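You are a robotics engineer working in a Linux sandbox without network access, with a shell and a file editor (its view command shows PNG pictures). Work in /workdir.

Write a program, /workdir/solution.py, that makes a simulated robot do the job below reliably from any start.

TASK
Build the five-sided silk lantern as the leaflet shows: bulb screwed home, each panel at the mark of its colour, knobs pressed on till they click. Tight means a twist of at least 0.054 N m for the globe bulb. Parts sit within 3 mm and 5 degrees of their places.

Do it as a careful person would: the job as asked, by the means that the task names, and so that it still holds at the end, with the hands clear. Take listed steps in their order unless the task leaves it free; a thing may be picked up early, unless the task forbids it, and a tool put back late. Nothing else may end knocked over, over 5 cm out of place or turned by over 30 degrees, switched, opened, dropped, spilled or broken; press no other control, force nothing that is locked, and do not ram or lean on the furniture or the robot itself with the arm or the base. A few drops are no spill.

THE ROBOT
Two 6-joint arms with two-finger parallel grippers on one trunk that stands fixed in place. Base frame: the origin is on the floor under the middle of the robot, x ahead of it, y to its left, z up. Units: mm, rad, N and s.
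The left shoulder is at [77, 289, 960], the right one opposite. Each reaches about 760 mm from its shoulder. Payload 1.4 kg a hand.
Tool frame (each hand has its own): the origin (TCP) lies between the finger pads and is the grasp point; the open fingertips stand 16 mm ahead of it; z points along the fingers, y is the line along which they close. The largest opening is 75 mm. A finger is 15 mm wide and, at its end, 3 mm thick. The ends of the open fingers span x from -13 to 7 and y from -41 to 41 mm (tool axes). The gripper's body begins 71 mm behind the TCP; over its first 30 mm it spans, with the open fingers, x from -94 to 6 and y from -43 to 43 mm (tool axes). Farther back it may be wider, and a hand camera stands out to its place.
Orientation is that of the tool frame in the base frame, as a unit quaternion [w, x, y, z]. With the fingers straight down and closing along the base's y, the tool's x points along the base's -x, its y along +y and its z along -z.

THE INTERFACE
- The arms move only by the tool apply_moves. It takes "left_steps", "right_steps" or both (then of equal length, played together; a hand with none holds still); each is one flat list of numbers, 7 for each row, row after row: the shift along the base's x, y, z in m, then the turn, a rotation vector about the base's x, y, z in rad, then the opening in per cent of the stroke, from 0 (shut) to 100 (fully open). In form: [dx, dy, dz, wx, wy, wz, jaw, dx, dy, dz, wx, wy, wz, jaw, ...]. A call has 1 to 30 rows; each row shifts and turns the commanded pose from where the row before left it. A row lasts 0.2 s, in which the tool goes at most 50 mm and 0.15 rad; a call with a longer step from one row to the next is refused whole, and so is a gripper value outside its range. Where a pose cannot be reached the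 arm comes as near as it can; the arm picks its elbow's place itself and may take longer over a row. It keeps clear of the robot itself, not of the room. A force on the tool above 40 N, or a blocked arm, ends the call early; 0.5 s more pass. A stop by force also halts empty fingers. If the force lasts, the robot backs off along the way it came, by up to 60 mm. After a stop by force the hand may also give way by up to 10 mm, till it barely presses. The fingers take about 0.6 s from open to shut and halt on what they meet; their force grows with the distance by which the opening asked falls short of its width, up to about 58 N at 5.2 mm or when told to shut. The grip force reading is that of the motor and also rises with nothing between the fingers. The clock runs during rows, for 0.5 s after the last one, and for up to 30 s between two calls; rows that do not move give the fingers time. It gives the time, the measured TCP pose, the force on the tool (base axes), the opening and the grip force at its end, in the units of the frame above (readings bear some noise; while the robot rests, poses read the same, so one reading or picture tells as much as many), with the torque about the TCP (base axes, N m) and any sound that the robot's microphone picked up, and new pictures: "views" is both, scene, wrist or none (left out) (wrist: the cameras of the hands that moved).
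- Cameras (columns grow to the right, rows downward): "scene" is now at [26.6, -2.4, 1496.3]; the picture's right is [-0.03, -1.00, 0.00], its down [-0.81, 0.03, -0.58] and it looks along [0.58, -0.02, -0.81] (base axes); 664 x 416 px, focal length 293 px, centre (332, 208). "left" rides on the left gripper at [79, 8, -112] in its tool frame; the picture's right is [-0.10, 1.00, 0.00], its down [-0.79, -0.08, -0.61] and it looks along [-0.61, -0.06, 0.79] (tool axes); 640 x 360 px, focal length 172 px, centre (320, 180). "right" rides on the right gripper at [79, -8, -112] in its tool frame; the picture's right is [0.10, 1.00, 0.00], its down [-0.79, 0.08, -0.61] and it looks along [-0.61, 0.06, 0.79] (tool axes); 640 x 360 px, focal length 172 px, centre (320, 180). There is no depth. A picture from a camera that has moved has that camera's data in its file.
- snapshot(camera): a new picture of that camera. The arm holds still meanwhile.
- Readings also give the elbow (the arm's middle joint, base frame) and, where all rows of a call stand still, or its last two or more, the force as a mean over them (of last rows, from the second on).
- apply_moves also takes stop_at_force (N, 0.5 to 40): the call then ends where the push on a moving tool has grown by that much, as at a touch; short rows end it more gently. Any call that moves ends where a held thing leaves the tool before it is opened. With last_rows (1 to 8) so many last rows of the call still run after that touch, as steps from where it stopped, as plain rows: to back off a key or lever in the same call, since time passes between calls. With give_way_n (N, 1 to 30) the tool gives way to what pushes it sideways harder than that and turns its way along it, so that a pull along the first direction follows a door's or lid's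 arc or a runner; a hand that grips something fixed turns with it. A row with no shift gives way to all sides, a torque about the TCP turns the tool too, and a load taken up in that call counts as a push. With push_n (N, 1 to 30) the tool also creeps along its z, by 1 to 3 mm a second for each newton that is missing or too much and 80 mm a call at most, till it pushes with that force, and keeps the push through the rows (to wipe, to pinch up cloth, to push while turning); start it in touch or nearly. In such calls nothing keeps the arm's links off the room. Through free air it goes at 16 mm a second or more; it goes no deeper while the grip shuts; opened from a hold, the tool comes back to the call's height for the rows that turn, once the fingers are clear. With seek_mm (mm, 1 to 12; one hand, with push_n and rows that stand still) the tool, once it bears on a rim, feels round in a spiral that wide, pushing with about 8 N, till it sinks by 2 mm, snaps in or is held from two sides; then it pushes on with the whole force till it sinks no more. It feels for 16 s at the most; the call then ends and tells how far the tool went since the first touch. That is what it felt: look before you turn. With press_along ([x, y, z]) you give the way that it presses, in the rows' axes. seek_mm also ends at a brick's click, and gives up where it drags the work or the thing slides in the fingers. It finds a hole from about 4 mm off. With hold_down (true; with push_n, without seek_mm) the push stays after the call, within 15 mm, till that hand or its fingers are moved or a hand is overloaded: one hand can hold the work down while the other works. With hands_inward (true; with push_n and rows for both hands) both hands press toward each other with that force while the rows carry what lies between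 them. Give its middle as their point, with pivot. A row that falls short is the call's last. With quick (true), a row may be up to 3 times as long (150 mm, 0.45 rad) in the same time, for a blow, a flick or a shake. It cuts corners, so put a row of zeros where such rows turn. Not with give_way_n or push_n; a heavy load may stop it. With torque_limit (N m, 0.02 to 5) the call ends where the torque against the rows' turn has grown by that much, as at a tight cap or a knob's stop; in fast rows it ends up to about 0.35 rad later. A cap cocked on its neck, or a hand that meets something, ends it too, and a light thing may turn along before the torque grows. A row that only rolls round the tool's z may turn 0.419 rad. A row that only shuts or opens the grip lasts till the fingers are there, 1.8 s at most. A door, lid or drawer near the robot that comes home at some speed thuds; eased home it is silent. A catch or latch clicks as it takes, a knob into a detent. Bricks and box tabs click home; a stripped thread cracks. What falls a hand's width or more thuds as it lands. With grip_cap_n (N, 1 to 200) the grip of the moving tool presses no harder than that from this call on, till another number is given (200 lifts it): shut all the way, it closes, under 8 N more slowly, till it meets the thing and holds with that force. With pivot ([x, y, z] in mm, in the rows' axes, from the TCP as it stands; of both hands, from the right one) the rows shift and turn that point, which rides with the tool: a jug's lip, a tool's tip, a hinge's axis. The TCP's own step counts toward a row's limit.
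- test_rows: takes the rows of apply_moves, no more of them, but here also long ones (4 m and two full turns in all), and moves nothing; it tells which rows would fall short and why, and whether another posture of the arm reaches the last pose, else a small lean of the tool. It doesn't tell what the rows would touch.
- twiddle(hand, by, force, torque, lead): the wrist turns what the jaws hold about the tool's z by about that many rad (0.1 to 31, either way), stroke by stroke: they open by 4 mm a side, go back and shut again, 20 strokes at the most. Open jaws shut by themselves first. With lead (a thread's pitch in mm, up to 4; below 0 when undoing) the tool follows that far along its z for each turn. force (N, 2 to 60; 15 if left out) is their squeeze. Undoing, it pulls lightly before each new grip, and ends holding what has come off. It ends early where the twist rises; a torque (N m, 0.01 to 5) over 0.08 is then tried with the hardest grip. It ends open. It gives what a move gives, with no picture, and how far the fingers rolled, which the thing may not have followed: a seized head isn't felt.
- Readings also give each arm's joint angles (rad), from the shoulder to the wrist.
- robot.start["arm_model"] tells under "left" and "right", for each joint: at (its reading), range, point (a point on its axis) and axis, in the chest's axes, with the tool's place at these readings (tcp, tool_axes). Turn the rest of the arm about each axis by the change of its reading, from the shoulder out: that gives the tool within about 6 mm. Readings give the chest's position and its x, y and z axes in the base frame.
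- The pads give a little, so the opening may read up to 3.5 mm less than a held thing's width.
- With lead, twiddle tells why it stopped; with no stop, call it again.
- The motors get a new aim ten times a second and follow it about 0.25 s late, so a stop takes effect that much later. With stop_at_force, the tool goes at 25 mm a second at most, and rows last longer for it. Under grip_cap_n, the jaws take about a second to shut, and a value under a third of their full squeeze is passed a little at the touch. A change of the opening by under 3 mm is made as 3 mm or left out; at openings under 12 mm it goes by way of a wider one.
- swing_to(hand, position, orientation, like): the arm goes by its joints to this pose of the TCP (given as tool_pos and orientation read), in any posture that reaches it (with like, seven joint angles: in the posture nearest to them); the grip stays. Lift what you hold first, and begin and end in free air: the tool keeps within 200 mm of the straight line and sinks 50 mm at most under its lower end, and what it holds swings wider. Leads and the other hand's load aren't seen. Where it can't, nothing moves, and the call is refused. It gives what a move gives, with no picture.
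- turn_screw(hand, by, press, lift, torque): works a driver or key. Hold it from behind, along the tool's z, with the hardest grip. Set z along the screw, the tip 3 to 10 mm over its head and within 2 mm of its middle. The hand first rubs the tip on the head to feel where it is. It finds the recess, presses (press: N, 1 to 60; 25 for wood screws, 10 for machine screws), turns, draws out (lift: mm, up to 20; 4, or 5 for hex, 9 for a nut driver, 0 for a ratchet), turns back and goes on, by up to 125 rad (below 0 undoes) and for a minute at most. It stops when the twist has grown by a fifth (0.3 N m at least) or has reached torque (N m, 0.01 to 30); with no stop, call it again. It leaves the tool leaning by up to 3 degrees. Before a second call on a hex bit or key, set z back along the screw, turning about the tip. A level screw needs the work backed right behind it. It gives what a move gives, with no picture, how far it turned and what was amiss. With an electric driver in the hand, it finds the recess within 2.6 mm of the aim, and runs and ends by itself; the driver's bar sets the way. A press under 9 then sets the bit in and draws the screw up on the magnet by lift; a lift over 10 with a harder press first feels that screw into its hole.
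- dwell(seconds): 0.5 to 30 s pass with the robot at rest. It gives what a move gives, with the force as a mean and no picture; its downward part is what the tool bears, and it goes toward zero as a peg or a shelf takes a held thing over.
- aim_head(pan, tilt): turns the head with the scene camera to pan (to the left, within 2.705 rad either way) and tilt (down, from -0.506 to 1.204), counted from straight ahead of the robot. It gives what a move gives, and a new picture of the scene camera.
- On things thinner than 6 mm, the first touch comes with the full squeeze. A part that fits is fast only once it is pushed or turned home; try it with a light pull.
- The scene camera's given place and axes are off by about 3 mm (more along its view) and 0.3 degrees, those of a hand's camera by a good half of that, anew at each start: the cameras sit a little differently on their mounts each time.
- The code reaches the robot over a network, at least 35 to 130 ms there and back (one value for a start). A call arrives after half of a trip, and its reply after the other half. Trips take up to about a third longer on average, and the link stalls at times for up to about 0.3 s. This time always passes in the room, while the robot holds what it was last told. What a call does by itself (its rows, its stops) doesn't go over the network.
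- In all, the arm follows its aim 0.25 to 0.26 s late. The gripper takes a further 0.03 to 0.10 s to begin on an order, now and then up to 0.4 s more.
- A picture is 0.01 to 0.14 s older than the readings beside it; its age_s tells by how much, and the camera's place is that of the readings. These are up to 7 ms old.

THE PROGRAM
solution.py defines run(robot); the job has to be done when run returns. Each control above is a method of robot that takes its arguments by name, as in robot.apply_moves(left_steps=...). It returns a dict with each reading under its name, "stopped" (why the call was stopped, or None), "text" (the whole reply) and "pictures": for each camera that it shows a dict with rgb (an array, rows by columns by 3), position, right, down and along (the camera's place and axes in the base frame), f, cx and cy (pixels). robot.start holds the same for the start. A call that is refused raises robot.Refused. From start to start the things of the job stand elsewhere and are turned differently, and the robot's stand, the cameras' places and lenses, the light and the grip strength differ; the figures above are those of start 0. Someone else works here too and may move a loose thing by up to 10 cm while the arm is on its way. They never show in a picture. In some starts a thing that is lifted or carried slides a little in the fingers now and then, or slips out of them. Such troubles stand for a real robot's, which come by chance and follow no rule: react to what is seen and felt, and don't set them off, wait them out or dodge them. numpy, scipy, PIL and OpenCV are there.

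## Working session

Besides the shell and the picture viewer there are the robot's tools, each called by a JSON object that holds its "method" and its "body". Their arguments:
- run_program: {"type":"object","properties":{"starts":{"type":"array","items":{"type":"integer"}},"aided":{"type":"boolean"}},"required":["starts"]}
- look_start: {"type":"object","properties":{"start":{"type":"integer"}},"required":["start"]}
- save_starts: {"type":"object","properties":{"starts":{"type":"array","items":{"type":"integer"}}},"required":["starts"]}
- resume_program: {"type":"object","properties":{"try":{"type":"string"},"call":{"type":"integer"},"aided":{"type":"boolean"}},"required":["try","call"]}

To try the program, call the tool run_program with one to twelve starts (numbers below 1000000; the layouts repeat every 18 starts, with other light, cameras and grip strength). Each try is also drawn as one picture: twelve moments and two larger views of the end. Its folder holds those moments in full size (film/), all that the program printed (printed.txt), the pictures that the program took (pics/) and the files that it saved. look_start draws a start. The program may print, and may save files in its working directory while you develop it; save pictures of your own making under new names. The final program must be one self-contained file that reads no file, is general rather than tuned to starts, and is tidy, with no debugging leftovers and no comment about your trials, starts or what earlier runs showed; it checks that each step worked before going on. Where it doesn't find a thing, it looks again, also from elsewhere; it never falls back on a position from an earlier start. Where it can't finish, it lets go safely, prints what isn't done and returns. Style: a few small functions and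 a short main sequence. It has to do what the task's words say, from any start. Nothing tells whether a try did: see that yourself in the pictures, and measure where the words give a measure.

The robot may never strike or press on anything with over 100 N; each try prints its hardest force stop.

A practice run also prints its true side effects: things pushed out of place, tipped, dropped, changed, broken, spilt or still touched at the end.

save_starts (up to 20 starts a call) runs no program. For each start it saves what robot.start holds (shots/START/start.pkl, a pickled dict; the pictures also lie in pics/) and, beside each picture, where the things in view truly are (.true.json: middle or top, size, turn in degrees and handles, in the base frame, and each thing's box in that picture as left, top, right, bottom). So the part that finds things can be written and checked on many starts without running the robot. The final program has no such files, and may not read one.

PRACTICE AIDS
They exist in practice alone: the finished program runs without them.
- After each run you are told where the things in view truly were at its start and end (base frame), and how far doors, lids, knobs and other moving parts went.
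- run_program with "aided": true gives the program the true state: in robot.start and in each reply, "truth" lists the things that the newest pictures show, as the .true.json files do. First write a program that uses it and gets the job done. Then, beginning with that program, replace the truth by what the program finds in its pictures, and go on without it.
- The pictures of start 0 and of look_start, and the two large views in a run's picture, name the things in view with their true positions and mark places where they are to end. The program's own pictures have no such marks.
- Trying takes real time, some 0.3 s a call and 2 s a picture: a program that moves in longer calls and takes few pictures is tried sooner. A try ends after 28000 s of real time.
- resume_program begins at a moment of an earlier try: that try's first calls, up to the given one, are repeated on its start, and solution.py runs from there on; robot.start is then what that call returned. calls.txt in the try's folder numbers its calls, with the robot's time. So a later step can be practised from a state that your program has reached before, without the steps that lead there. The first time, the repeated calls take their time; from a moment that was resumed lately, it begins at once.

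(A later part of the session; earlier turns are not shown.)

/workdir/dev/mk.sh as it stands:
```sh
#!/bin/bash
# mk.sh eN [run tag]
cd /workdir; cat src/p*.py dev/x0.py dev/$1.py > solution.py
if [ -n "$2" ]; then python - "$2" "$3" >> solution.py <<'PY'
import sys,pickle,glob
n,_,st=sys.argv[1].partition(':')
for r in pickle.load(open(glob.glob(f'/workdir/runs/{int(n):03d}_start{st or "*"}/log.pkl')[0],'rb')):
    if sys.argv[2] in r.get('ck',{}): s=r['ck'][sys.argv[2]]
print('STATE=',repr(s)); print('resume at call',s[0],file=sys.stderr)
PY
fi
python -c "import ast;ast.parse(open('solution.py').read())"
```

```bash
cd /workdir; cat dev/x0.py; echo ------; cat dev/e17.py; echo -----; cat dev/ov.py; echo ----; cat dev/util.py; cat dev/ed.py
```

```text
# ---- experiment helpers
import sys,pickle,io,base64,zlib,time,traceback
np.set_printoptions(precision=1,suppress=True,linewidth=200)
LOG=[]; CUR={}
DEG=np.array([1,1,1,57.3,57.3,57.3])
def fmt(v): return '['+' '.join('%.1f'%x for x in v)+']'
TXT=[]
def say(*a,loud=False):
    TXT.append(' '.join(map(str,(CUR['robot'].n,*a))))
    if loud: print(TXT[-1])
class Rec:
    """robot wrapper that logs"""
    def __init__(s,robot): s._r=robot; s.start=robot.start; s.Refused=robot.Refused; s.n=0; s.truth=robot.start.get('truth'); LOG.append(dict(robot.start,call='start',n=0)); CUR['robot']=s
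    def __getattr__(s,k):
        f=getattr(s._r,k)
        def g(**kw):
            r=f(**kw); s.n+=1
            if r.get('truth'): s.truth=r['truth']
            e=dict(r,call=k,n=s.n,kw={a:b for a,b in kw.items() if 'steps' not in a})
            e['pictures']={c:dict(p,rgb=cv2.imencode('.png',np.asarray(p['rgb'],np.uint8))[1]) for c,p in r['pictures'].items()}
            LOG.append(e)
            extra=[l for l in r['text'].split('\n') if l and not l.startswith(('time','left_','right_','chest','head','left joints','right joints'))]
            if r.get('stopped') or (extra and k not in('snapshot','aim_head')): say('  [%s]'%k,r.get('stopped') or '',*extra,loud=True)
            return r
        return g
def things(T,name): return [t for t in T or [] if name in t['name']]
def truth_base(t): return upright(t['centre'],rad(t['yaw']+90))@shift(-10.13,0,-30)
def save(): pickle.dump(LOG,open('log.pkl','wb')); open('say.txt','w').write('\n'.join(TXT)+'\n')
def guard(f):
    def run(robot):
        try: f(Rec(robot))
        except Setback as e: say('SETBACK',e,[f.name for f in traceback.extract_tb(e.__traceback__) if f.name not in('g','run')],loud=True)
        except Exception: say(traceback.format_exc()[-1000:],loud=True)
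        finally: save()
    return run
_locate=locate; _fi=Fit.__init__
def _fi2(s,*a,**k): _fi(s,*a,**k); CUR.setdefault('fits',[]).append(s); del CUR['fits'][:-8]
Fit.__init__=_fi2
def locate(views,shape,expected,cov,*a,**k):
    f=_locate(views,shape,expected,cov,*a,**k); CUR['fit']=(f,views,shape,expected); CUR['cov']=cov; return f
_pi=Picture.__init__
def _pi2(s,data):
    _pi(s,data); s.entry=next((r for r in reversed(LOG) if r['pictures']),None)
Picture.__init__=_pi2
def _logfit(tag,own=None):
    f,views,shape,E=CUR['fit']; names={id(v):k for k,v in _named().items()}
    for pic,oth in views:
        e=pic.entry
        e.setdefault('fits',[]).append((tag,pic.pixels(shape.outline(f.pose,pic.eye,oth)[0]),pic.pixels(shape.outline(E,pic.eye,oth)[0]))); e['cam']=pic.pose.copy()
        e.setdefault('refit',[]).append(dict(tag=tag,members=[(names.get(id(m)),at) for m,at in getattr(shape,'members',[(shape,np.eye(4))])],E=E,cov=CUR['cov'],others=[o.astype(np.float32) for o in oth],cam=pic.pose.copy(),pose=f.pose,share=f.share,count=f.count,mates=[p.entry['n'] for p,_ in views]))
    d=twist_to(E,f.pose) if own is None else twist_to(inv(own)@E,inv(own)@f.pose)
    say('   ',tag,'%d/%.2f'%(f.count,f.share),fmt(d*DEG),'' if f.good else 'BAD')
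_see,_held=Room.see,Room.see_held
def see(s,arm,thing,*a,**k):
    r=_see(s,arm,thing,*a,**k); _logfit(arm.name[0]+' see '+thing.name); return r
def see_held(s,arm,*a,**k):
    CUR['fits']=[]; r=_held(s,arm,*a,**k)
    if r: CUR['fit']=(min(CUR['fits'],key=lambda f:np.abs(f.pose-arm.pose@arm.hold).sum()),*CUR['fit'][1:])
    _logfit(arm.name[0]+' held '+arm.held.name,arm.pose); return r
Room.see,Room.see_held=see,see_held
def wrap(name,before=None,after=None,owner=None):
    f=getattr(owner,name) if owner else globals()[name]
    def g(*a,**k):
        if before: before(*a,**k)
        r=f(*a,**k)
        if after: after(r,*a,**k)
        return r
    setattr(owner,name,g) if owner else globals().__setitem__(name,g)
lean=lambda P: round(math.degrees(math.acos(np.clip(-P[2,2],-1,1))))
wrap('take',lambda room,part,m: say('TAKE',part.name,m.arm.name,'cost %.1f'%m.cost,'lean',lean(m.start@m.grasp),lean(m.end@m.grasp),fmt(m.start[:3,3])),lambda r,room,part,m: say('  gripped',m.arm.opening,fmt(twist_to(inv(m.grasp),m.arm.hold)*DEG),'F',fmt(m.arm.force)))
def relp(arm,seat,tag):
    t=twist_to(np.eye(4),inv(seat)@arm.pose@arm.hold)*DEG; say('  ',tag,fmt(t),'F',fmt(seat[:3,:3].T@arm.force),'o',arm.opening); return t[2]
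wrap('enter',lambda room,arm,host,at: CUR.__setitem__('seat',lambda: host.pose@at))
def _rel(tag): return lambda r,arm,*a,**k: relp(arm,CUR['seat'](),tag) if arm.held and CUR.get('seat') is not None else None
wrap('glide',None,_rel('glide'),Arm); wrap('stir',None,_rel('STIR'),Arm); wrap('bear',None,_rel('bear'),Arm); wrap('dip',None,_rel('dip'),Arm); wrap('settle',None,_rel('settle'),Arm)
wrap('let_go',lambda *a,**k: CUR.__setitem__('seat',None))
_follow=Arm.follow
def follow(s,postures,push=0.0,**k):
    q0,a0=s.q,s.aim
    try: _follow(s,postures,push,**k)
    finally: LOG[-1]['follow']=dict(arm=s.name,q0=q0,aim0=a0,goal=np.array(postures),aim=s.aim,q=s.q,push=push,force=s.force,held=s.held and s.held.name)
Arm.follow=follow
def _named():
    out={k:v for k,v in globals().items() if isinstance(v,(Shape,Kind))}
    for k,v in list(globals().items()):
        if isinstance(v,dict) and k.isupper() and k!='CUR': out.update({(k,c):s for c,s in v.items() if isinstance(s,Shape)})
    return out
def checkpoint(room,tag):
    names={id(v):k for k,v in _named().items()}; names[id(room.robot)]='robot'
    if LOG[-1]['call']=='snapshot': room.left.read(room.robot.dwell(seconds=0.5))
    class P(pickle.Pickler):
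        def persistent_id(s,o):
            if isinstance(o,type) and o.__name__ in globals() and globals()[o.__name__] is o and o.__module__==Room.__module__: return ('class',o.__name__)
            if isinstance(o,dict) and 'pictures' in o: return 'reply'
            if isinstance(o,Picture): return 'none'
            return names.get(id(o))
    buf=io.BytesIO(); P(buf).dump(room); LOG[-1].setdefault('ck',{})[tag]=(room.robot.n,base64.b85encode(zlib.compress(buf.getvalue()))); say('CHECKPOINT',tag)
def restore(robot):
    named=_named(); named.update(robot=robot,reply=robot.start,none=None)
    class U(pickle.Unpickler):
        def persistent_load(s,k): return globals()[k[1]] if k[0]=='class' else named[k]
    robot.n=STATE[0]; LOG[0]['n']=robot.n
    return U(io.BytesIO(zlib.decompress(base64.b85decode(STATE[1])))).load()
def report(room,key):
    T=room.robot.truth; b=things(T,'base')
    if not b: return
    B=truth_base(b[0])
    say('   truth',*['%s %s y%d t%s;'%(t['name'].split()[0 if 'panel' in t['name'] else -1],fmt(place(inv(B),np.array(t['centre']))),wrapped(t['yaw']-b[0]['yaw']-90,360),t.get('tilt')) for t in things(T,key) if np.linalg.norm(np.array(t['centre'][:2])-B[:2,3])<110])

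_bo=back_off
def back_off(room):
    e=sys.exc_info()[1]; say('SETBACK',e,[f.name for f in traceback.extract_tb(e.__traceback__) if f.name not in('g','run','persist')]); _bo(room)
_travel=Room.travel
def travel(s,arm,pose,jaw=None):
    try: _travel(s,arm,pose,jaw)
    except Setback as e:
        if 'no way' in str(e): g=arm.posture(pose); say('NOWAY',fmt(arm.q*57.3),fmt(g*57.3),'leeway %.2f'%leeway(g),fmt(s.clearance(arm,np.array([arm.q,g]),arm.opening,place(arm.hold,arm.held.shape.filling()) if arm.held else ())))
        raise
Room.travel=travel
wrap('look_on',None,lambda r,room,arm: say('  witness at',fmt(place(inv(arm.held.pose)@room.other(arm).pose,room.other(arm).mount[:3,3])),'lean',lean(room.other(arm).pose)))
------
@guard
def run(robot):
    if 'STATE' in globals(): room=restore(robot)
    else: room=Room(robot); survey(room); room.done=0; say([(t.name,round(t.clarity,2)) for t in room.things if t.on is None]); checkpoint(room,'survey')
    for k in range(room.done,len(STEPS)):
        f=STEPS[k]; persist(room,f); room.done=k+1; report(room,f.__name__.split('_')[1]); checkpoint(room,'s%d'%k)
        if f in (get_bearings,read_colours): say(room.marks,[p.name for p in room.panels])
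    say('ALL DONE',loud=True)
-----
from util import *
# ov.py run[:start] cols scale box|- call[n|e]...   n: no overlay, e: expected too
Lg=load(sys.argv[1]); box=None if sys.argv[4]=='-' else [int(x) for x in sys.argv[4].split(',')]; sc=int(sys.argv[3]); ims=[]
for c in sys.argv[5:]:
    r=[r for r in Lg if r.get('n',0)<=int(c.rstrip('ne')) and r['pictures']][-1]; rgb=cv2.imdecode(list(r['pictures'].values())[0]['rgb'],1)
    im=cv2.resize((255*(rgb[:,:,::-1]/255.)**.75).astype(np.uint8),None,fx=sc,fy=sc,interpolation=cv2.INTER_CUBIC)
    for k,(n,px,ex) in enumerate(r.get('fits',[]) if 'n' not in c else []):
        for P,col in ([(ex,(255,255,255))] if 'e' in c else [])+[(px,[(0,255,0),(0,0,255),(255,255,0),(255,0,255)][k%4])]:
            for u in P:
                if np.all(np.abs(u)<5000): cv2.circle(im,tuple(((u+.5)*sc*8-4).astype(int)),6,col,-1,cv2.LINE_AA,3)
    if box: im=im[box[1]*sc:box[3]*sc,box[0]*sc:box[2]*sc].copy()
    cv2.putText(im,str(r['n']),(5,15),0,.5,(0,255,255)); ims.append(im)
sheet(ims,int(sys.argv[2]))
----
import sys,glob,pickle,os,json,time
_src=''.join(open(f).read() for f in sorted(glob.glob('/workdir/src/p*.py')))
exec(compile(_src,'src','exec'))
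np.set_printoptions(precision=2,suppress=True,linewidth=180)
def overlay(pic,items,sc=3,box=None,gamma=0.7,rad=6):
    im=cv2.resize((255*(pic.rgb[:,:,::-1]/255.)**gamma).astype(np.uint8),None,fx=sc,fy=sc,interpolation=cv2.INTER_CUBIC)
    for k,P in enumerate(items):
        if isinstance(P,tuple): P=P[0].outline(P[1],pic.eye,P[2] if len(P)>2 else ())[0]
        for u in pic.pixels(np.array(P,float).reshape(-1,3)):
            if np.all(np.abs(u)<5000): cv2.circle(im,tuple(((u+.5)*sc*8-4).astype(int)),rad,[(0,255,0),(0,0,255),(255,255,0),(255,0,255)][k%4],-1,cv2.LINE_AA,3)
    if box is not None: box=[int(max(b,0)) for b in box]; im=im[box[1]*sc:box[3]*sc,box[0]*sc:box[2]*sc]
    return im
def sheet(ims,cols,name='/workdir/tmp/a.png'):
    H=max(i.shape[0] for i in ims); W=max(i.shape[1] for i in ims); rows=(len(ims)+cols-1)//cols
    g=np.zeros((rows*H,cols*W,3),np.uint8)
    for k,i in enumerate(ims): g[k//cols*H:k//cols*H+i.shape[0],k%cols*W:k%cols*W+i.shape[1]]=i
    cv2.imwrite(name,g)
def load(n):
    n,_,s=str(n).partition(':'); return pickle.load(open(glob.glob(f'/workdir/runs/{int(n):03d}_start{s or "*"}/log.pkl')[0],'rb'))
def truth_base(t): return upright(t['centre'],rad(t['yaw']+90))@shift(-10.13,0,-30)
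def shots(n):
    out=[]
    last={}
    for r in load(n):
        last.update({k:v for k,v in r.items() if k.endswith('opening')})
        if 'cam' in r:
            p=Picture(r['pictures'][r['arm']]); p.pose=r['cam']; p.r=r; p.tool=r['tool']; p.occ=gripper_shape(last[r['arm']+'_opening']).solids(r['tool'],1.0); out.append(p)
    return out
def fitparams(fn,par,views,free,reaches=(3,2,1.5,1.5,1.2,1.2),sig=(3,3,3,2,2,2),verbose=True):
    """views: list of [pic, pose, others]; poses are refitted (weak prior); par dict; free names"""
    n=len(free); exp=[v[1].copy() for v in views]
    for reach in reaches:
        H=np.eye(n)*1e-2; g=np.zeros(n); keepers=[]; tot=0; ok=0; ss=0
        S=fn(**par); Sd=[fn(**{**par,k:par[k]+1e-3}) for k in free]
        for v,e in zip(views,exp):
            pic,P,oth=v; pts,tan,lay=S.outline(P,pic.eye,oth); px,nr=pic.outward(pts,tan); keep=pic.contains(px)
            D=[]
            for s in Sd:
                p2=s.outline(P,pic.eye,oth)[0]
                if len(p2)!=len(pts):
                    from scipy.spatial import cKDTree; p2=p2[cKDTree(p2).query(pts)[1]]
                D.append((((pic.pixels(p2)-px)*nr).sum(1)/1e-3).clip(-20,20))
            D=np.array(D).T[keep]
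            f=Fit.__new__(Fit); f.pose=P; A,gap,ql=f.measure(pic,oth,S,reach)
            w=(ql>0.08)/(1+(gap/(0.4*reach))**2)**2/0.25
            pr=np.linalg.inv(spread(sig)); Hpp=A.T*w@A+pr; bp=A.T@(w*gap)+pr@twist_to(P,e); Hpd=A.T*w@D
            Hi=np.linalg.inv(Hpp); H+=D.T*w@D-Hpd.T@Hi@Hpd; g+=D.T@(w*gap)-Hpd.T@Hi@bp; keepers.append((Hi,bp,Hpd))
            good=(ql>0.08)&(np.abs(gap)<0.6); tot+=len(gap); ok+=good.sum(); ss+=(gap[good]**2).sum()
        d=np.linalg.solve(H,g)
        for k,x in zip(free,d): par[k]+=x
        for v,(Hi,bp,Hpd) in zip(views,keepers): v[1]=nudged(v[1],Hi@(bp-Hpd@d))
    if verbose: print({k:(round(float(par[k]),2),round(float(s),2)) for k,s in zip(free,np.sqrt(np.diag(np.linalg.inv(H))))},ok,tot,round((ss/max(ok,1))**.5,2))
    return par
def probe(pic,pts):
    px=pic.pixels(np.array(pts,float)).round().astype(int); return np.array(tones(cv2.blur(pic.rgb,(3,3))[px[:,1],px[:,0]])).T

def picture_of(r,cam=None):
    d=dict(list(r['pictures'].values())[0]); d['rgb']=cv2.imdecode(d['rgb'],1); p=Picture(d)
    if cam is not None: p.pose=cam
    return p
def cases(run,key=''):
    for r in load(run):
        for c in r.get('refit',[]):
            if key in c['tag']:
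                get=lambda n: globals()[n] if isinstance(n,str) else globals()[n[0]][n[1]]
                yield dict(c,n=r['n'],pic=picture_of(r,c['cam']),shape=Group(*[(get(n),at) for n,at in c['members']]),others=[o.astype(float) for o in c['others']],truth=r.get('truth'))
if os.path.exists('/workdir/tmp/a.png'): os.remove('/workdir/tmp/a.png')
def sub(f,a,b):
    import glob
    f=glob.glob('/workdir/src/%s*'%f)[0] if '/' not in f else f
    s=open(f).read(); assert s.count(a)==1,(f,a,s.count(a)); open(f,'w').write(s.replace(a,b))
```

```bash
cd /workdir; dev/mk.sh e17; wc solution.py
```

```text
 1579  9313 78189 solution.py
```

{"method": "run_program", "body": {"starts": [1,2,6], "aided": true}}

```text
start 1: the program ran to its end; ended at 603 s after 349 calls; force stops 2, the hardest at 40 N; side effects: ln panel2 is still touched; picture: runs/034_start1/film.png
truly, at the start (base frame, mm): lantern base middle [378.0, -112.0, 770.0], turned 84.0 degrees; grooved post middle [456.0, -280.0, 816.0], turned 172.0 degrees; blue silk panel middle [306.0, -347.0, 801.0], turned 12.0 degrees; grooved post middle [449.0, -324.0, 816.0], turned 172.0 degrees; red silk panel middle [322.0, -422.0, 801.0], turned 12.0 degrees; grooved post middle [442.0, -369.0, 816.0], turned 172.0 degrees; yellow silk panel middle [299.0, -316.0, 801.0], turned 12.0 degrees; grooved post middle [436.0, -413.0, 816.0], turned 172.0 degrees; green silk panel middle [314.0, -387.0, 801.0], turned 12.0 degrees; grooved post middle [429.0, -458.0, 816.0], turned 172.0 degrees; purple silk panel middle [329.0, -453.0, 801.0], turned 12.0 degrees; five-sided crown ring middle [386.0, 137.0, 745.0], turned -102.0 degrees; globe bulb middle [391.0, 316.0, 756.0], turned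 115.0 degrees; brass ball knob middle [189.0, -122.0, 750.0], turned -76.0 degrees; brass ball knob middle [241.0, 152.0, 750.0], turned -52.0 degrees; brass ball knob middle [236.0, 61.0, 750.0], turned -118.0 degrees
truly, at the end (base frame, mm): lantern base middle [364.0, -133.0, 770.0], turned 55.0 degrees; grooved post middle [438.0, -141.0, 835.0], turned 1.0 degrees; blue silk panel middle [306.0, -347.0, 801.0], turned 12.0 degrees; grooved post middle [394.0, -70.0, 832.0], turned 74.0 degrees; red silk panel middle [322.0, -422.0, 801.0], turned 12.0 degrees; grooved post middle [396.0, -207.0, 832.0], turned -72.0 degrees; yellow silk panel middle [506.0, -97.0, 1000.0], turned 75.0 degrees; grooved post middle [314.0, -97.0, 832.0], turned 145.0 degrees; green silk panel middle [314.0, -387.0, 801.0], turned 12.0 degrees; grooved post middle [315.0, -182.0, 832.0], turned -143.0 degrees; purple silk panel middle [329.0, -453.0, 801.0], turned 12.0 degrees; five-sided crown ring middle [386.0, 137.0, 745.0], turned -102.0 degrees; globe bulb middle [373.0, -139.0, 818.0], turned 60.0 degrees; brass ball knob middle [189.0, -122.0, 750.0], turned -76.0 degrees; brass ball knob middle [241.0, 152.0, 750.0], turned -52.0 degrees; brass ball knob middle [236.0, 61.0, 750.0], turned -118.0 degrees
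ft hand): the force on the tool passed its limit at 40 N (the readings are from after the stop); the commanded pose is now the measured one
329   [swing_to]  stops so far: 1, the hardest at 40 N
330   [apply_moves]  stops so far: 1, the hardest at 40 N
331   [apply_moves]  stops so far: 1, the hardest at 40 N
332   [apply_moves]  stops so far: 1, the hardest at 40 N
333   [apply_moves]  stops so far: 1, the hardest at 40 N
334   [apply_moves]  stops so far: 1, the hardest at 40 N
335   [apply_moves]  stops so far: 1, the hardest at 40 N
336   [apply_moves]  stops so far: 1, the hardest at 40 N
337   [apply_moves] stopped in row 26 (left hand): the force on the tool passed its limit at 40 N (the readings are from after the stop); the commanded pose is now the measured one left hand out of reach, approached as far as the arm can: row 25 (row 25: the arm would meet the other arm; short by 20.0 mm and 0.07 rad) stops so far: 2, the hardest at 40 N stopped in row 26 (left hand): the force on the tool passed its limit at 40 N (the readings are from after the stop); the commanded pose is now the measured one
Trying again, as the left arm was stopped: stopped in row 26 (left hand): the force on the tool passed its limit at 40 N (the readings are from after the stop); the commanded pose is now the measured one
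338   [swing_to]  stops so far: 2, the hardest at 40 N
339   [apply_moves]  stops so far: 2, the hardest at 40 N
340   [apply_moves]  stops so far: 2, the hardest at 40 N
341   [apply_moves]  stops so far: 2, the hardest at 40 N
342   [apply_moves]  stops so far: 2, the hardest at 40 N
343   [apply_moves]  right hand out of reach, approached as far as the arm can: row 2 (row 2: joint 4 at its end (1 is at the shoulder); short by 10.0 mm and 0.017 rad) stops so far: 2, the hardest at 40 N
Trying again, as the right arm was stopped: out of reach
344   [apply_moves]  stops so far: 2, the hardest at 40 N
345   [apply_moves]  stops so far: 2, the hardest at 40 N
346   [swing_to]  stops so far: 2, the hardest at 40 N
347   [apply_moves]  stops so far: 2, the hardest at 40 N
348   [apply_moves]  stops so far: 2, the hardest at 40 N
349   [apply_moves]  right hand out of reach, approached as far as the arm can: row 4 (row 4: the arm would meet the other arm; short by 13.0 mm and 0.035 rad) stops so far: 2, the hardest at 40 N
349 SETBACK the right arm was stopped: out of reach ['persist', 'set_panel', 'build_in', 'bring', 'lift', 'glide', 'follow', 'follow', 'play']

start 2: the program ran to its end; ended at 625 s after 365 calls; force stops 0; side effects: none; picture: runs/034_start2/film.png
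truly, at the start (base frame, mm): lantern base middle [385.0, -187.0, 770.0], turned -173.0 degrees; grooved post middle [513.0, -349.0, 816.0], turned 180.0 degrees; blue silk panel middle [376.0, -417.0, 801.0], turned 1.0 degrees; grooved post middle [513.0, -394.0, 816.0], turned 180.0 degrees; red silk panel middle [377.0, -494.0, 801.0], turned 1.0 degrees; grooved post middle [512.0, -439.0, 816.0], turned 180.0 degrees; yellow silk panel middle [375.0, -386.0, 801.0], turned 1.0 degrees; grooved post middle [512.0, -484.0, 816.0], turned 180.0 degrees; green silk panel middle [376.0, -458.0, 801.0], turned 1.0 degrees; grooved post middle [512.0, -529.0, 816.0], turned 180.0 degrees; purple silk panel middle [378.0, -525.0, 801.0], turned 1.0 degrees; five-sided crown ring middle [462.0, 75.0, 745.0], turned -90.0 degrees; globe bulb middle [445.0, 250.0, 756.0], turned 75.0 degrees; brass ball knob middle [333.0, 23.0, 750.0], turned 107.0 degrees; brass ball knob middle [319.0, -32.0, 750.0], turned -75.0 degrees; brass ball knob middle [276.0, 38.0, 750.0], turned -139.0 degrees
truly, at the end (base frame, mm): lantern base middle [367.0, -175.0, 770.0], turned -178.0 degrees; grooved post middle [407.0, -106.0, 832.0], turned 57.0 degrees; blue silk panel middle [402.0, -212.0, 829.0], turned 38.0 degrees; grooved post middle [436.0, -185.0, 832.0], turned -16.0 degrees; red silk panel middle [377.0, -494.0, 801.0], turned 1.0 degrees; grooved post middle [322.0, -109.0, 832.0], turned 128.0 degrees; yellow silk panel middle [365.0, -108.0, 829.0], turned 2.0 degrees; grooved post middle [369.0, -237.0, 832.0], turned -88.0 degrees; green silk panel middle [310.0, -149.0, 829.0], turned 74.0 degrees; grooved post middle [299.0, -190.0, 832.0], turned -160.0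 degrees; purple silk panel middle [378.0, -525.0, 801.0], turned 1.0 degrees; five-sided crown ring middle [462.0, 75.0, 745.0], turned -90.0 degrees; globe bulb middle [367.0, -165.0, 818.0], turned 153.0 degrees; brass ball knob middle [333.0, 23.0, 750.0], turned 107.0 degrees; brass ball knob middle [319.0, -32.0, 750.0], turned -75.0 degrees; brass ball knob middle [276.0, 38.0, 750.0], turned -139.0 degrees
Trying again, as no grasp takes the red panel to its place
Trying again, as no grasp takes the red panel to its place
Trying again, as no grasp takes the red panel to its place
365 SETBACK no grasp takes the red panel to its place ['persist', 'set_panel', 'build_in', 'bring', 'next_move']

start 6: the program ran to its end; ended at 614 s after 341 calls; force stops 0; side effects: ln panel2 is still touched; picture: runs/034_start6/film.png
truly, at the start (base frame, mm): lantern base middle [321.0, -136.0, 770.0], turned 111.0 degrees; grooved post middle [449.0, -342.0, 816.0], turned 172.0 degrees; blue silk panel middle [309.0, -394.0, 801.0], turned -7.0 degrees; grooved post middle [442.0, -386.0, 816.0], turned 172.0 degrees; red silk panel middle [300.0, -470.0, 801.0], turned -7.0 degrees; grooved post middle [436.0, -431.0, 816.0], turned 172.0 degrees; yellow silk panel middle [313.0, -362.0, 801.0], turned -7.0 degrees; grooved post middle [430.0, -476.0, 816.0], turned 172.0 degrees; green silk panel middle [304.0, -434.0, 801.0], turned -7.0 degrees; grooved post middle [424.0, -520.0, 816.0], turned 172.0 degrees; purple silk panel middle [297.0, -501.0, 801.0], turned -7.0 degrees; five-sided crown ring middle [420.0, 119.0, 745.0], turned -88.0 degrees; globe bulb middle [292.0, 283.0, 757.0], turned 178.0 degrees; brass ball knob middle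 [221.0, 34.0, 750.0], turned 27.0 degrees; brass ball knob middle [264.0, 59.0, 750.0], turned -60.0 degrees; brass ball knob middle [206.0, 137.0, 750.0], turned 35.0 degrees
truly, at the end (base frame, mm): lantern base middle [322.0, -130.0, 770.0], turned 95.0 degrees; grooved post middle [386.0, -82.0, 832.0], turned 40.0 degrees; blue silk panel middle [309.0, -394.0, 801.0], turned -7.0 degrees; grooved post middle [394.0, -166.0, 832.0], turned -31.0 degrees; red silk panel middle [300.0, -470.0, 801.0], turned -7.0 degrees; grooved post middle [303.0, -63.0, 832.0], turned 113.0 degrees; yellow silk panel middle [380.0, -118.0, 964.0], turned 96.0 degrees; grooved post middle [316.0, -200.0, 832.0], turned -103.0 degrees; green silk panel middle [304.0, -434.0, 801.0], turned -7.0 degrees; grooved post middle [260.0, -136.0, 832.0], turned -175.0 degrees; purple silk panel middle [297.0, -501.0, 801.0], turned -7.0 degrees; five-sided crown ring middle [420.0, 119.0, 745.0], turned -88.0 degrees; globe bulb middle [332.0, -129.0, 818.0], turned 116.0 degrees; brass ball knob middle [221.0, 34.0, 750.0], turned 27.0 degrees; brass ball knob middle [264.0, 59.0, 750.0], turned -60.0 degrees; brass ball knob middle [206.0, 137.0, 750.0], turned 35.0 degrees
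Trying again, as no way for the left arm
Trying again, as no way for the left arm
Trying again, as no way for the left arm
341 SETBACK no way for the left arm ['persist', 'set_panel', 'build_in', 'bring', 'put', 'look_on', 'travel', 'travel']
```

```bash
cd /workdir; sed -n '/CHECKPOINT s9/,$p' runs/034_start1/say.txt | cut -c1-260 | grep -v 'stops so far: [0-9], the hardest at 40 N$' | head -90
```

```text
318 CHECKPOINT s9
318 ['green', 'purple', 'blue', 'red', 'yellow'] ['yellow panel', 'blue panel', 'green panel', 'red panel', 'purple panel']
318 TAKE yellow panel right cost 0.5 lean 20 20 [293.3 -318.6 746.8]
320     r see panel rack 258/0.71 [2.6 -3.6 -1.8 -0.5 1.1 -0.8] 
320     r see yellow panel 51/0.66 [-1.6 -0.4 -0.0 2.1 0.4 -0.7] 
323     r see panel rack 276/0.75 [0.8 0.7 0.0 -0.1 0.3 -0.1] 
323     r see yellow panel 50/0.59 [-0.4 0.9 -0.1 1.1 0.2 1.1] 
325   gripped 3.0 [-0.9 0.0 -1.5 0.0 -0.7 0.0] F [0.1 -0.4 2.4]
328   [apply_moves] stopped in row 21 (left hand): the force on the tool passed its limit at 40 N (the readings are from after the stop); the commanded pose is now the measured one stops so far: 1, the hardest at 40 N stopped in row 21 (left hand): the force o
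328 SETBACK the left arm was stopped: stopped in row 21 (left hand): the force on the tool passed its limit at 40 N (the readings are from after the stop); the commanded pose is now the measured one ['set_panel', 'build_in', 'bring', 'put', 'look_on', 'travel'
337   [apply_moves] stopped in row 26 (left hand): the force on the tool passed its limit at 40 N (the readings are from after the stop); the commanded pose is now the measured one left hand out of reach, approached as far as the arm can: row 25 (row 25: the a
337 SETBACK the left arm was stopped: stopped in row 26 (left hand): the force on the tool passed its limit at 40 N (the readings are from after the stop); the commanded pose is now the measured one ['set_panel', 'build_in', 'bring', 'put', 'look_on', 'travel'
343 SETBACK the right arm was stopped: out of reach ['set_panel', 'build_in', 'bring', 'lift', 'glide', 'follow', 'follow', 'play']
349 SETBACK the right arm was stopped: out of reach ['persist', 'set_panel', 'build_in', 'bring', 'lift', 'glide', 'follow', 'follow', 'play']
```

```bash
cd /workdir; sed -n '/CHECKPOINT s9/,$p' runs/034_start2/say.txt | cut -c1-260 | head -130;  sed -n '/CHECKPOINT s9/,$p' runs/034_start6/say.txt | cut -c1-260 | head -50
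```

```text
276 CHECKPOINT s9
276 ['red', 'yellow', 'green', 'purple', 'blue'] ['yellow panel', 'blue panel', 'green panel', 'red panel', 'purple panel']
276 TAKE yellow panel right cost 0.4 lean 10 10 [379.0 -382.3 746.4]
278     r see panel rack 292/0.77 [0.6 1.4 0.1 -0.1 0.5 0.2] 
278     r see yellow panel 57/0.76 [-1.3 1.8 0.0 0.7 0.0 0.7] 
280     r see panel rack 313/0.83 [-0.1 -0.9 -0.0 -0.0 0.3 -0.0] 
280     r see yellow panel 51/0.76 [-2.7 -1.2 -0.1 -1.2 -0.1 -0.0] 
282   gripped 3.2 [0.1 0.0 -2.3 0.0 -0.1 0.0] F [-0.4 -0.0 2.1]
284   witness at [-209.9 875.8 326.6] lean 0
285     r see base 728/0.81 [4.1 4.2 -1.4 0.8 -0.3 0.3] 
285     r held yellow panel 46/0.57 [-0.8 0.3 -0.0 -0.3 -0.1 -0.1] 
287    glide [-0.4 0.5 114.6 -0.4 1.0 0.1] F [1.9 1.6 1.1] o 3.2
288     r see base 665/0.76 [-1.5 1.2 -0.1 0.1 0.1 0.1] 
288     r held yellow panel 48/0.60 [-0.5 0.3 -0.1 -0.1 -0.1 -0.1] 
289    settle [0.8 -0.2 114.8 -0.4 0.8 0.0] F [0.9 0.2 0.1] o 3.2
290    dip [-0.7 -1.4 106.1 -1.2 2.0 -0.0] F [-1.6 0.7 0.6] o 3.2
291    dip [-2.7 -2.6 95.8 -2.0 3.6 -0.0] F [-1.0 -0.8 0.2] o 3.2
292    glide [-0.9 0.0 63.6 -0.1 0.7 -0.1] F [2.0 1.5 0.9] o 3.2
293    glide [0.1 0.1 33.1 -0.1 0.4 -0.3] F [0.2 0.5 1.1] o 3.2
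294    glide [-0.0 -0.5 1.7 -0.3 0.5 -0.2] F [-0.6 0.3 2.2] o 3.2
295    bear [0.1 -0.6 1.6 -0.3 0.4 -0.1] F [-0.5 0.3 4.5] o 3.2
296    bear [0.1 -0.5 1.7 -0.3 0.4 -0.1] F [-1.0 -0.5 2.4] o 3.2
299     r see base 709/0.76 [0.6 1.2 0.2 0.0 -0.1 -0.0] 
299     r see yellow panel 16/0.80 [0.0 -0.1 -0.0 0.3 0.0 -0.1] 
299    truth yellow [-56.9 -0.7 89.0] y90 t0;
300 CHECKPOINT s10
300 TAKE blue panel right cost 0.3 lean 11 10 [380.2 -418.6 746.4]
302     r see panel rack 266/0.69 [-6.3 -2.8 0.5 -0.0 0.4 -0.3] 
302     r see blue panel 62/0.73 [2.3 0.8 -0.0 0.1 0.0 1.2] 
304     r see panel rack 289/0.74 [-0.8 -0.0 0.4 -0.1 0.3 -0.2] 
304     r see blue panel 54/0.78 [-2.4 0.8 -0.1 0.3 0.0 0.5] 
306   gripped 3.2 [-1.3 0.0 -1.9 0.0 -0.2 0.0] F [-0.4 0.0 1.4]
308   witness at [-222.8 877.6 405.2] lean 0
309     r see base 603/0.73 [2.2 -0.0 -2.1 0.1 -0.2 -0.4] 
309     r held blue panel 49/0.63 [-2.7 0.8 1.4 -0.7 -1.6 0.2] 
312    glide [0.9 0.6 115.3 0.3 0.4 -0.1] F [1.5 -1.3 1.2] o 3.2
313     r see base 603/0.74 [-0.2 0.5 0.2 -0.0 -0.1 0.0] 
313     r held blue panel 43/0.57 [0.0 0.0 0.1 -0.0 -0.0 -0.0] 
313    settle [0.7 -0.0 115.0 0.3 0.4 -0.1] F [1.5 -1.3 1.2] o 3.2
314    dip [-0.3 0.1 107.7 0.8 1.5 -0.1] F [0.3 0.4 0.3] o 3.2
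315    dip [-2.6 0.9 98.8 1.4 3.0 -0.1] F [-0.4 0.1 0.3] o 3.2
316    glide [0.4 -0.3 66.0 0.3 0.4 -0.2] F [1.7 -0.8 0.1] o 3.2
317    glide [1.2 -0.9 36.9 0.0 -0.0 -0.2] F [-0.0 -0.9 0.7] o 3.2
318    glide [3.9 -1.5 7.7 -0.1 -0.4 -0.1] F [0.4 -0.2 0.4] o 3.2
319    glide [4.1 -1.7 5.2 -0.1 -0.5 -0.1] F [0.6 -0.2 9.4] o 3.2
320    glide [4.1 -1.8 5.2 -0.2 -0.5 -0.1] F [0.3 0.4 10.3] o 3.2
321    STIR [3.8 -0.8 5.0 -0.0 -0.4 -0.7] F [-0.7 0.1 9.1] o 3.2
322    glide [3.9 -1.2 5.0 -0.1 -0.4 -0.3] F [-0.1 -0.4 9.1] o 3.2
323    STIR [3.9 0.3 4.8 0.3 -0.4 -0.5] F [-2.0 0.3 8.2] o 3.2
324    glide [4.2 -0.5 4.9 0.1 -0.5 -0.4] F [0.1 -0.3 10.3] o 3.2
325    bear [4.3 -0.5 4.9 0.1 -0.5 -0.5] F [-1.7 0.3 9.2] o 3.2
326    bear [4.4 -0.5 5.1 0.1 -0.4 -0.4] F [-2.4 0.9 6.0] o 3.2
329     r see base 591/0.69 [1.0 -0.5 -0.4 -0.2 -0.1 -0.1] 
329     r see blue panel 15/0.75 [0.0 -0.1 -0.0 0.1 0.1 -0.1] 
329    truth blue [48.3 33.7 89.0] y126 t0; yellow [-56.9 -0.7 89.0] y90 t0;
330 CHECKPOINT s11
330 TAKE green panel right cost 0.3 lean 10 10 [379.4 -456.4 746.4]
332     r see panel rack 327/0.79 [-0.4 2.3 2.0 -0.1 0.2 0.5] 
332     r see green panel 48/0.64 [-2.0 0.6 -0.1 0.8 0.0 1.4] 
334     r see panel rack 336/0.81 [0.1 -1.6 0.2 -0.1 0.2 -0.2] 
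334     r see green panel 47/0.68 [-2.0 0.0 -0.0 -0.3 -0.0 1.0] 
337   gripped 3.2 [-1.1 0.0 -1.7 0.0 -0.2 0.0] F [-0.6 -0.2 1.9]
339   witness at [-209.9 947.3 329.5] lean 0
340     r see base 555/0.69 [0.4 1.9 -2.8 0.4 0.2 -0.4] 
340     r held green panel 35/0.44 [-0.4 0.5 0.1 -0.3 -0.1 -0.1] BAD
343    glide [0.0 0.1 117.0 0.3 0.1 -0.1] F [-0.3 -0.8 -0.5] o 3.2
344     r see base 538/0.67 [-0.4 0.8 -0.4 0.1 0.0 -0.1] 
344     r held green panel 47/0.60 [-0.3 0.2 0.2 -0.2 -0.1 -0.1] 
346    settle [0.6 -0.4 115.9 0.2 0.1 -0.3] F [0.1 -1.4 0.5] o 3.2
347    dip [-1.3 0.6 108.2 1.3 1.4 -0.3] F [0.0 0.6 0.7] o 3.2
348    dip [-3.1 1.9 99.4 2.5 2.7 -0.3] F [0.1 -0.7 -0.3] o 3.2
349    glide [-0.3 -0.6 68.7 0.3 0.5 -0.3] F [1.1 -1.5 1.3] o 3.2
350    glide [-0.8 -0.6 37.3 0.1 0.4 -0.2] F [0.6 -0.3 1.1] o 3.2
351    glide [-0.1 -0.1 5.1 0.2 0.2 0.1] F [0.7 -0.8 0.8] o 3.2
352    glide [-0.3 -0.4 2.3 0.1 0.2 0.0] F [-0.9 -0.1 8.3] o 3.2
353    glide [-0.2 -0.2 2.2 0.1 0.2 -0.1] F [-1.5 0.9 7.6] o 3.2
354    bear [-0.4 -0.1 2.1 0.1 0.2 -0.1] F [-1.9 0.8 7.6] o 3.2
355    bear [0.1 0.2 2.3 0.2 0.1 -0.0] F [-1.8 1.2 5.5] o 3.2
358     r see base 530/0.64 [0.9 1.0 1.4 0.2 -0.2 -0.0] 
358     r see green panel 14/0.70 [-0.0 0.0 0.0 -0.0 -0.1 0.0] 
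358    truth blue [48.3 33.7 89.0] y126 t0; yellow [-56.9 0.3 89.0] y90 t0; green [-17.8 -56.1 89.0] y162 t0;
359 CHECKPOINT s12
359 SETBACK no grasp takes the red panel to its place ['set_panel', 'build_in', 'bring', 'next_move']
361 SETBACK no grasp takes the red panel to its place ['set_panel', 'build_in', 'bring', 'next_move']
363 SETBACK no grasp takes the red panel to its place ['set_panel', 'build_in', 'bring', 'next_move']
365 SETBACK no grasp takes the red panel to its place ['persist', 'set_panel', 'build_in', 'bring', 'next_move']
319 CHECKPOINT s9
319 ['yellow', 'green', 'purple', 'blue', 'red'] ['yellow panel', 'blue panel', 'green panel', 'red panel', 'purple panel']
319 TAKE yellow panel right cost 0.4 lean 10 10 [311.7 -368.3 745.0]
321     r see panel rack 287/0.77 [-2.3 2.6 2.0 -0.1 0.5 -0.9] 
321     r see yellow panel 54/0.81 [-1.2 -0.5 -0.1 -0.5 0.1 0.2] 
324     r see panel rack 286/0.78 [0.2 0.7 -0.3 -0.1 0.4 0.0] 
324     r see yellow panel 52/0.73 [-0.1 0.5 -0.0 0.8 -0.1 -0.3] 
327   gripped 3.1 [-1.0 0.0 -4.3 0.0 -0.0 0.0] F [0.3 0.1 1.4]
329 NOWAY [-39.8 -1.2 101.6 78.8 88.8 -36.9] [66.2 71.6 29.9 45.9 111.2 32.3] leeway 0.07 [43.1 -6.6]
329 SETBACK no way for the left arm ['set_panel', 'build_in', 'bring', 'put', 'look_on', 'travel', 'travel']
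333 NOWAY [-39.8 -1.2 101.6 78.8 88.8 -36.9] [66.2 71.6 29.9 45.9 111.2 32.3] leeway 0.07 [43.1 -6.6]
333 SETBACK no way for the left arm ['set_panel', 'build_in', 'bring', 'put', 'look_on', 'travel', 'travel']
337 NOWAY [-39.8 -1.2 101.6 78.8 88.8 -36.9] [66.2 71.6 29.9 45.9 111.2 32.3] leeway 0.07 [43.1 -6.6]
337 SETBACK no way for the left arm ['set_panel', 'build_in', 'bring', 'put', 'look_on', 'travel', 'travel']
341 NOWAY [-39.8 -1.2 101.6 78.8 88.8 -36.9] [66.2 71.6 29.9 45.9 111.2 32.3] leeway 0.07 [43.1 -6.6]
341 SETBACK no way for the left arm ['persist', 'set_panel', 'build_in', 'bring', 'put', 'look_on', 'travel', 'travel']
```

View /workdir/runs/034_start1/film.png

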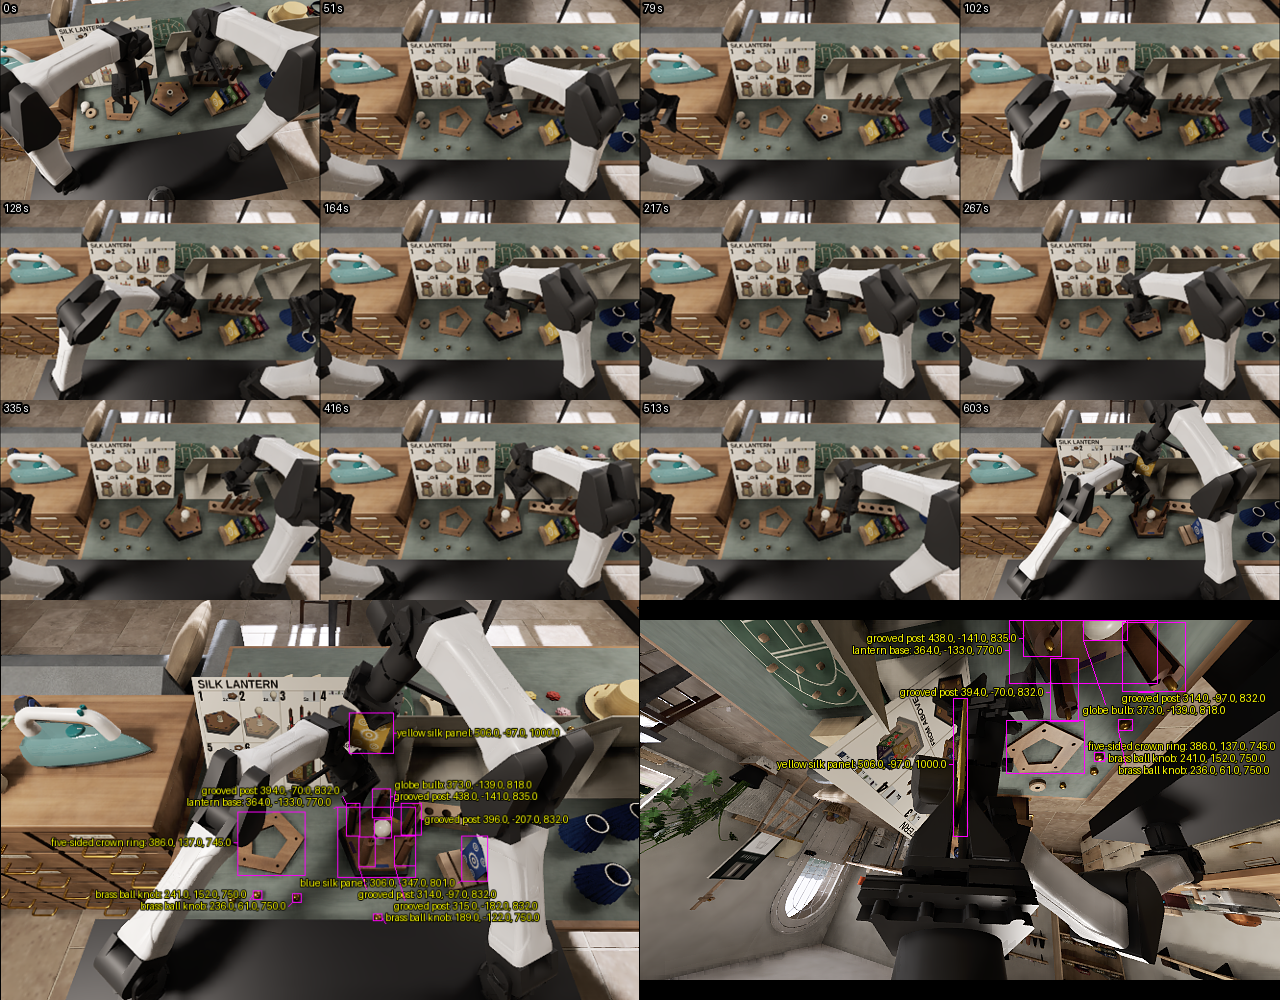

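```bash
cd /workdir; sed -n '1,/CHECKPOINT s3/p' runs/034_start2/say.txt | cut -c1-200; cat dev/a41.py; cat dev/a33.py
```

```text
5 [('base', np.float32(0.53)), ('ring', np.float32(0.84)), ('panel rack', np.float32(0.19)), ('post rack', np.float32(0.3)), ('bulb', np.float32(0.73)), ('holder', np.float32(0.22)), ('knob', np.float
5 CHECKPOINT survey
7     l see base 309/0.91 [-8.3 -1.7 1.9 -1.5 2.4 1.4] 
10     r see base 320/0.94 [-10.4 -10.6 -1.9 -0.6 2.7 0.6] 
10    truth
11 CHECKPOINT s0
11 ['red', 'yellow', 'green', 'purple', 'blue'] ['panel', 'panel', 'panel', 'panel', 'panel']
11 TAKE base right cost 0.0 lean 0 0 [387.5 -172.5 740.0]
13     r see base 263/0.88 [-1.0 1.2 -0.2 0.0 0.2 0.1] 
16     r see base 256/0.89 [0.0 0.6 0.0 0.1 0.0 0.0] 
18   gripped 32.6 [0.1 0.0 -1.0 0.0 -0.0 -0.0] F [0.6 -0.2 3.2]
25     r see base 286/0.97 [-2.5 1.1 0.5 0.3 -0.0 18.2] 
25    truth base [10.1 0.0 30.0] y-90 t0;
26 CHECKPOINT s1
26 TAKE bulb right cost 0.9 lean 51 20 [462.2 281.0 745.5]
28     r see bulb 27/0.66 [0.6 6.0 8.8 0.6 -0.4 -2.9] 
30     r see bulb 27/0.71 [-0.3 -0.2 0.4 0.0 -0.0 -0.2] 
36   gripped 39.2 [3.8 -0.0 1.4 -0.0 0.2 0.0] F [-1.7 -2.1 1.3]
38     r held bulb 30/0.73 [-2.3 0.2 -1.3 -0.1 -0.4 0.0] 
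40     r see base 256/0.91 [-1.8 -4.9 -3.0 -0.6 0.4 -0.1] 
40     r held bulb 30/0.75 [-1.5 0.4 2.1 -0.1 -0.5 0.0] 
42    glide [0.6 -0.1 12.2 0.1 -0.3 0.1] F [-0.3 -0.4 0.6] o 39.2
43     r see base 264/0.95 [-0.5 1.1 -0.2 -0.0 -0.0 0.1] 
43     r held bulb 30/0.75 [0.1 0.0 0.1 -0.0 0.0 0.0] 
48    settle [-0.1 -0.4 10.2 0.1 -0.3 -0.2] F [-0.3 0.3 -0.4] o 39.2
49    dip [-0.1 1.7 5.4 0.9 -0.3 -0.3] F [-0.3 -0.2 0.4] o 39.2
50    dip [-0.5 1.8 -0.9 1.1 -0.2 -0.7] F [2.3 1.7 3.0] o 39.2
51    glide [0.4 0.8 -0.7 0.7 -0.3 -0.2] F [0.0 -2.1 1.2] o 39.2
52    bear [0.2 1.2 -0.8 0.8 -0.2 0.4] F [0.4 -2.2 1.8] o 39.2
53    bear [-0.1 1.3 -0.6 0.8 -0.1 0.4] F [0.2 -1.5 -0.7] o 39.2
56     r see base 312/0.92 [-0.2 0.0 0.6 -0.1 0.3 -0.1] 
56     r see bulb 39/0.95 [-0.1 -0.2 -0.0 0.2 -0.1 -0.0] 
56    truth bulb [0.1 0.3 84.0] y-118 t0;
57 CHECKPOINT s2
59     r see base 345/0.96 [-1.6 -0.5 -2.1 -0.1 0.3 -0.1] 
128     r see bulb 35/0.85 [0.5 0.4 1.3 0.0 -0.1 -0.0] 
128    truth bulb [0.1 0.3 78.0] y-119 t0;
129 CHECKPOINT s3
from a33 import *
def desc(m):
    l=lambda P: '%d'%round(math.degrees(math.acos(np.clip(-(P@m.grasp)[2,2],-1,1))))
    return '%s%.1f(%s>%s)'%(m.arm.name[0],m.cost,l(m.start),l(m.end))
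def sim(room,part,host,ats):
    out=''
    for _ in range(3):
        try: m,d=next_move(room,part,host.pose@np.array(ats))
        except Setback: out+='FAIL'; part.pose=host.pose@ats[0]; break
        out+=desc(m); part.pose=m.end
        if d and part.kind is SILKS:
            a=m.arm; a.held,a.hold,a.opening=part,inv(m.grasp),3.0; part.pose=raised(m.end,POST_HEIGHT+HOVER); a.q=a.posture(part.pose@m.grasp); room.parked={room.other(a).name}; res=['none']
            room.other(a).q=room.other(a).posture(hand_pose((225,470*room.other(a).side,990),0))
            def trav(o,P): res[0]='%s c%.1f%s'%(place(inv(part.pose)@P,o.mount[:3,3]).round().astype(int),room.cost(o,P[None],o.opening,30.,also=[bulk(a)])[0],'' if room.route(o,o.posture(P),16.) is not None else 'NOROUTE')
            room.travel=trav; t=time.time(); look_on(room,a); out+='{%s %.1fs}'%(res[0],time.time()-t); a.held=None; part.pose=m.end; room.parked={'left','right'}
        if d: break
        out+='+'
    part.on=host; part.seated=True; return out
if __name__=='__main__':
 for s in map(int,sys.argv[1:]):
    t=time.time(); room=saved_room(s); B=room.base; goal=work_place(room); m=best_move(room,B,B.pose,goal); tw=twist_to(B.pose,goal)
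    o=['%d base %s moved %d/%d rR %d rL %d %s'%(s,goal[:2,3].round(),np.linalg.norm(tw[:3]),math.degrees(tw[5]),np.linalg.norm(goal[:2,3]-[60,-300]),np.linalg.norm(goal[:2,3]-[60,300]),desc(m))]; B.pose=goal
    o.append('bulb '+sim(room,room.bulb,B,[shift(z=BULB_CAUGHT)]))
    far=lambda ats,host,sd: sorted(ats,key=lambda at:-np.linalg.norm((host.pose@at)[:3,3]-shoulder(sd)))
    o.append('\n   posts '+' '.join(sim(room,p,B,[at]) for p,at in zip(room.posts,far([corner(k) for k in range(5)],B,-1))))
    o.append('\n   pan '+' '.join(sim(room,p,B,[side(room.marks.index(p.name.split()[0]))]) for p in room.panels))
    o.append('ring '+sim(room,room.ring,B,[shift(z=DECK+POST_HEIGHT)])); o.append('\n   knobs')
    for _ in range(5):
        k=max((k for k in room.knobs if not k.seated),key=lambda k:table_gaps(room,k.pose[None,:3,3],[k])[0])
        o.append(sim(room,k,room.ring,vacant(room,room.ring,[shift(*p) for p in polygon(5,HOLE_RADIUS,10)])))
    print(*o,'%ds'%(time.time()-t),flush=True)
from util import *
import util
class Fake:
    Refused=Exception
    def __init__(s,f):
        s.L=pickle.load(open(f,'rb')); s.start=s.L[0]; s.r=next(r for r in s.L if r['call']=='aim_head')
    def aim_head(s,**k): return s.r
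def fake_room(f):
    room=Room(Fake(f)); room.parked={'left','right'}; return room
def saved_room(s):
    room=fake_room(f'/workdir/runs/021_start{s}/log.pkl'); d=pickle.load(open(f'/workdir/tmp/room{s}.pkl','rb')); room.leaflet=d['leaflet']; room.table=d['table']; room.furniture+=[Thing('leaflet',LEAFLET_STAND,room.leaflet),Thing("furniture", furniture_shape(), room.table)]; stock(room)
    for t,(n,P) in zip(room.things,d['things']):
        t.name,t.pose=n,P
        if n.endswith(' panel'): t.shape=PANELS[n.split()[0]]
    room.marks=d['marks']; return room
if __name__=='__main__':
  ims=[]; _bf=util.best_fit
  def bf(*a,**k):
    f=_bf(*a,**k); sh.append('%.2f'%(f[1])); return f
  util.best_fit=bf
  for s in map(int,sys.argv[2:]):
    room=fake_room(glob.glob(f'/workdir/runs/{int(sys.argv[1]):03d}_start{s}/log.pkl')[0]); t=time.time(); sh=[]; survey(room); T=room.robot.r['truth']
    room.leaflet=room.furniture[1].pose; pickle.dump(dict(leaflet=room.leaflet,table=room.table,things=[(t.name,t.pose) for t in room.things],marks=room.marks),open(f'/workdir/tmp/room{s}.pkl','wb'))
    out=[]
    for th in room.things:
        c={'base':[10.13,0,30],'ring':[0,0,5],'bulb':[0,0,32.5],'post':[0,0,58],'knob':[0,0,10]}.get(th.name,[0,0,55])
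        key=th.name.split()[0] if 'rack' not in th.name else 'xx'; tt=[x for x in T if key in x['name'] and (key!='bulb' or 'globe' in x['name'])]
        if tt and key not in('post','knob','ring'):
            d=min(np.linalg.norm(place(th.pose@r,np.array(c,float))[:2]-x['centre'][:2]) for x in tt for r in (spins(5) if key=='base' else spins(1))); out.append('%s%.0f'%(key[0:2],d))
    tb=truth_base([x for x in T if 'base' in x['name']][0]); k0=round((heading(tb[:3,0])-heading(room.base.pose[:3,0]))/FIFTH)
    print(s,' '.join(sh),'|',' '.join(out),''.join(room.marks[(k+k0)%5][0] for k in range(5)),'%.0fs'%(time.time()-t))
    p=Picture(room.robot.r['pictures']['scene']); c=p.pixels(place(room.leaflet,np.array([-180.,-200,0])))
    ims.append(overlay(p,[(th.shape,th.pose,room.solids(th)) for th in room.things],2,(c[0]-130,c[1]-70,c[0]+130,c[1]+90),rad=4))
  sheet(ims,3,'/workdir/tmp/a%s.png'%sys.argv[2])
```

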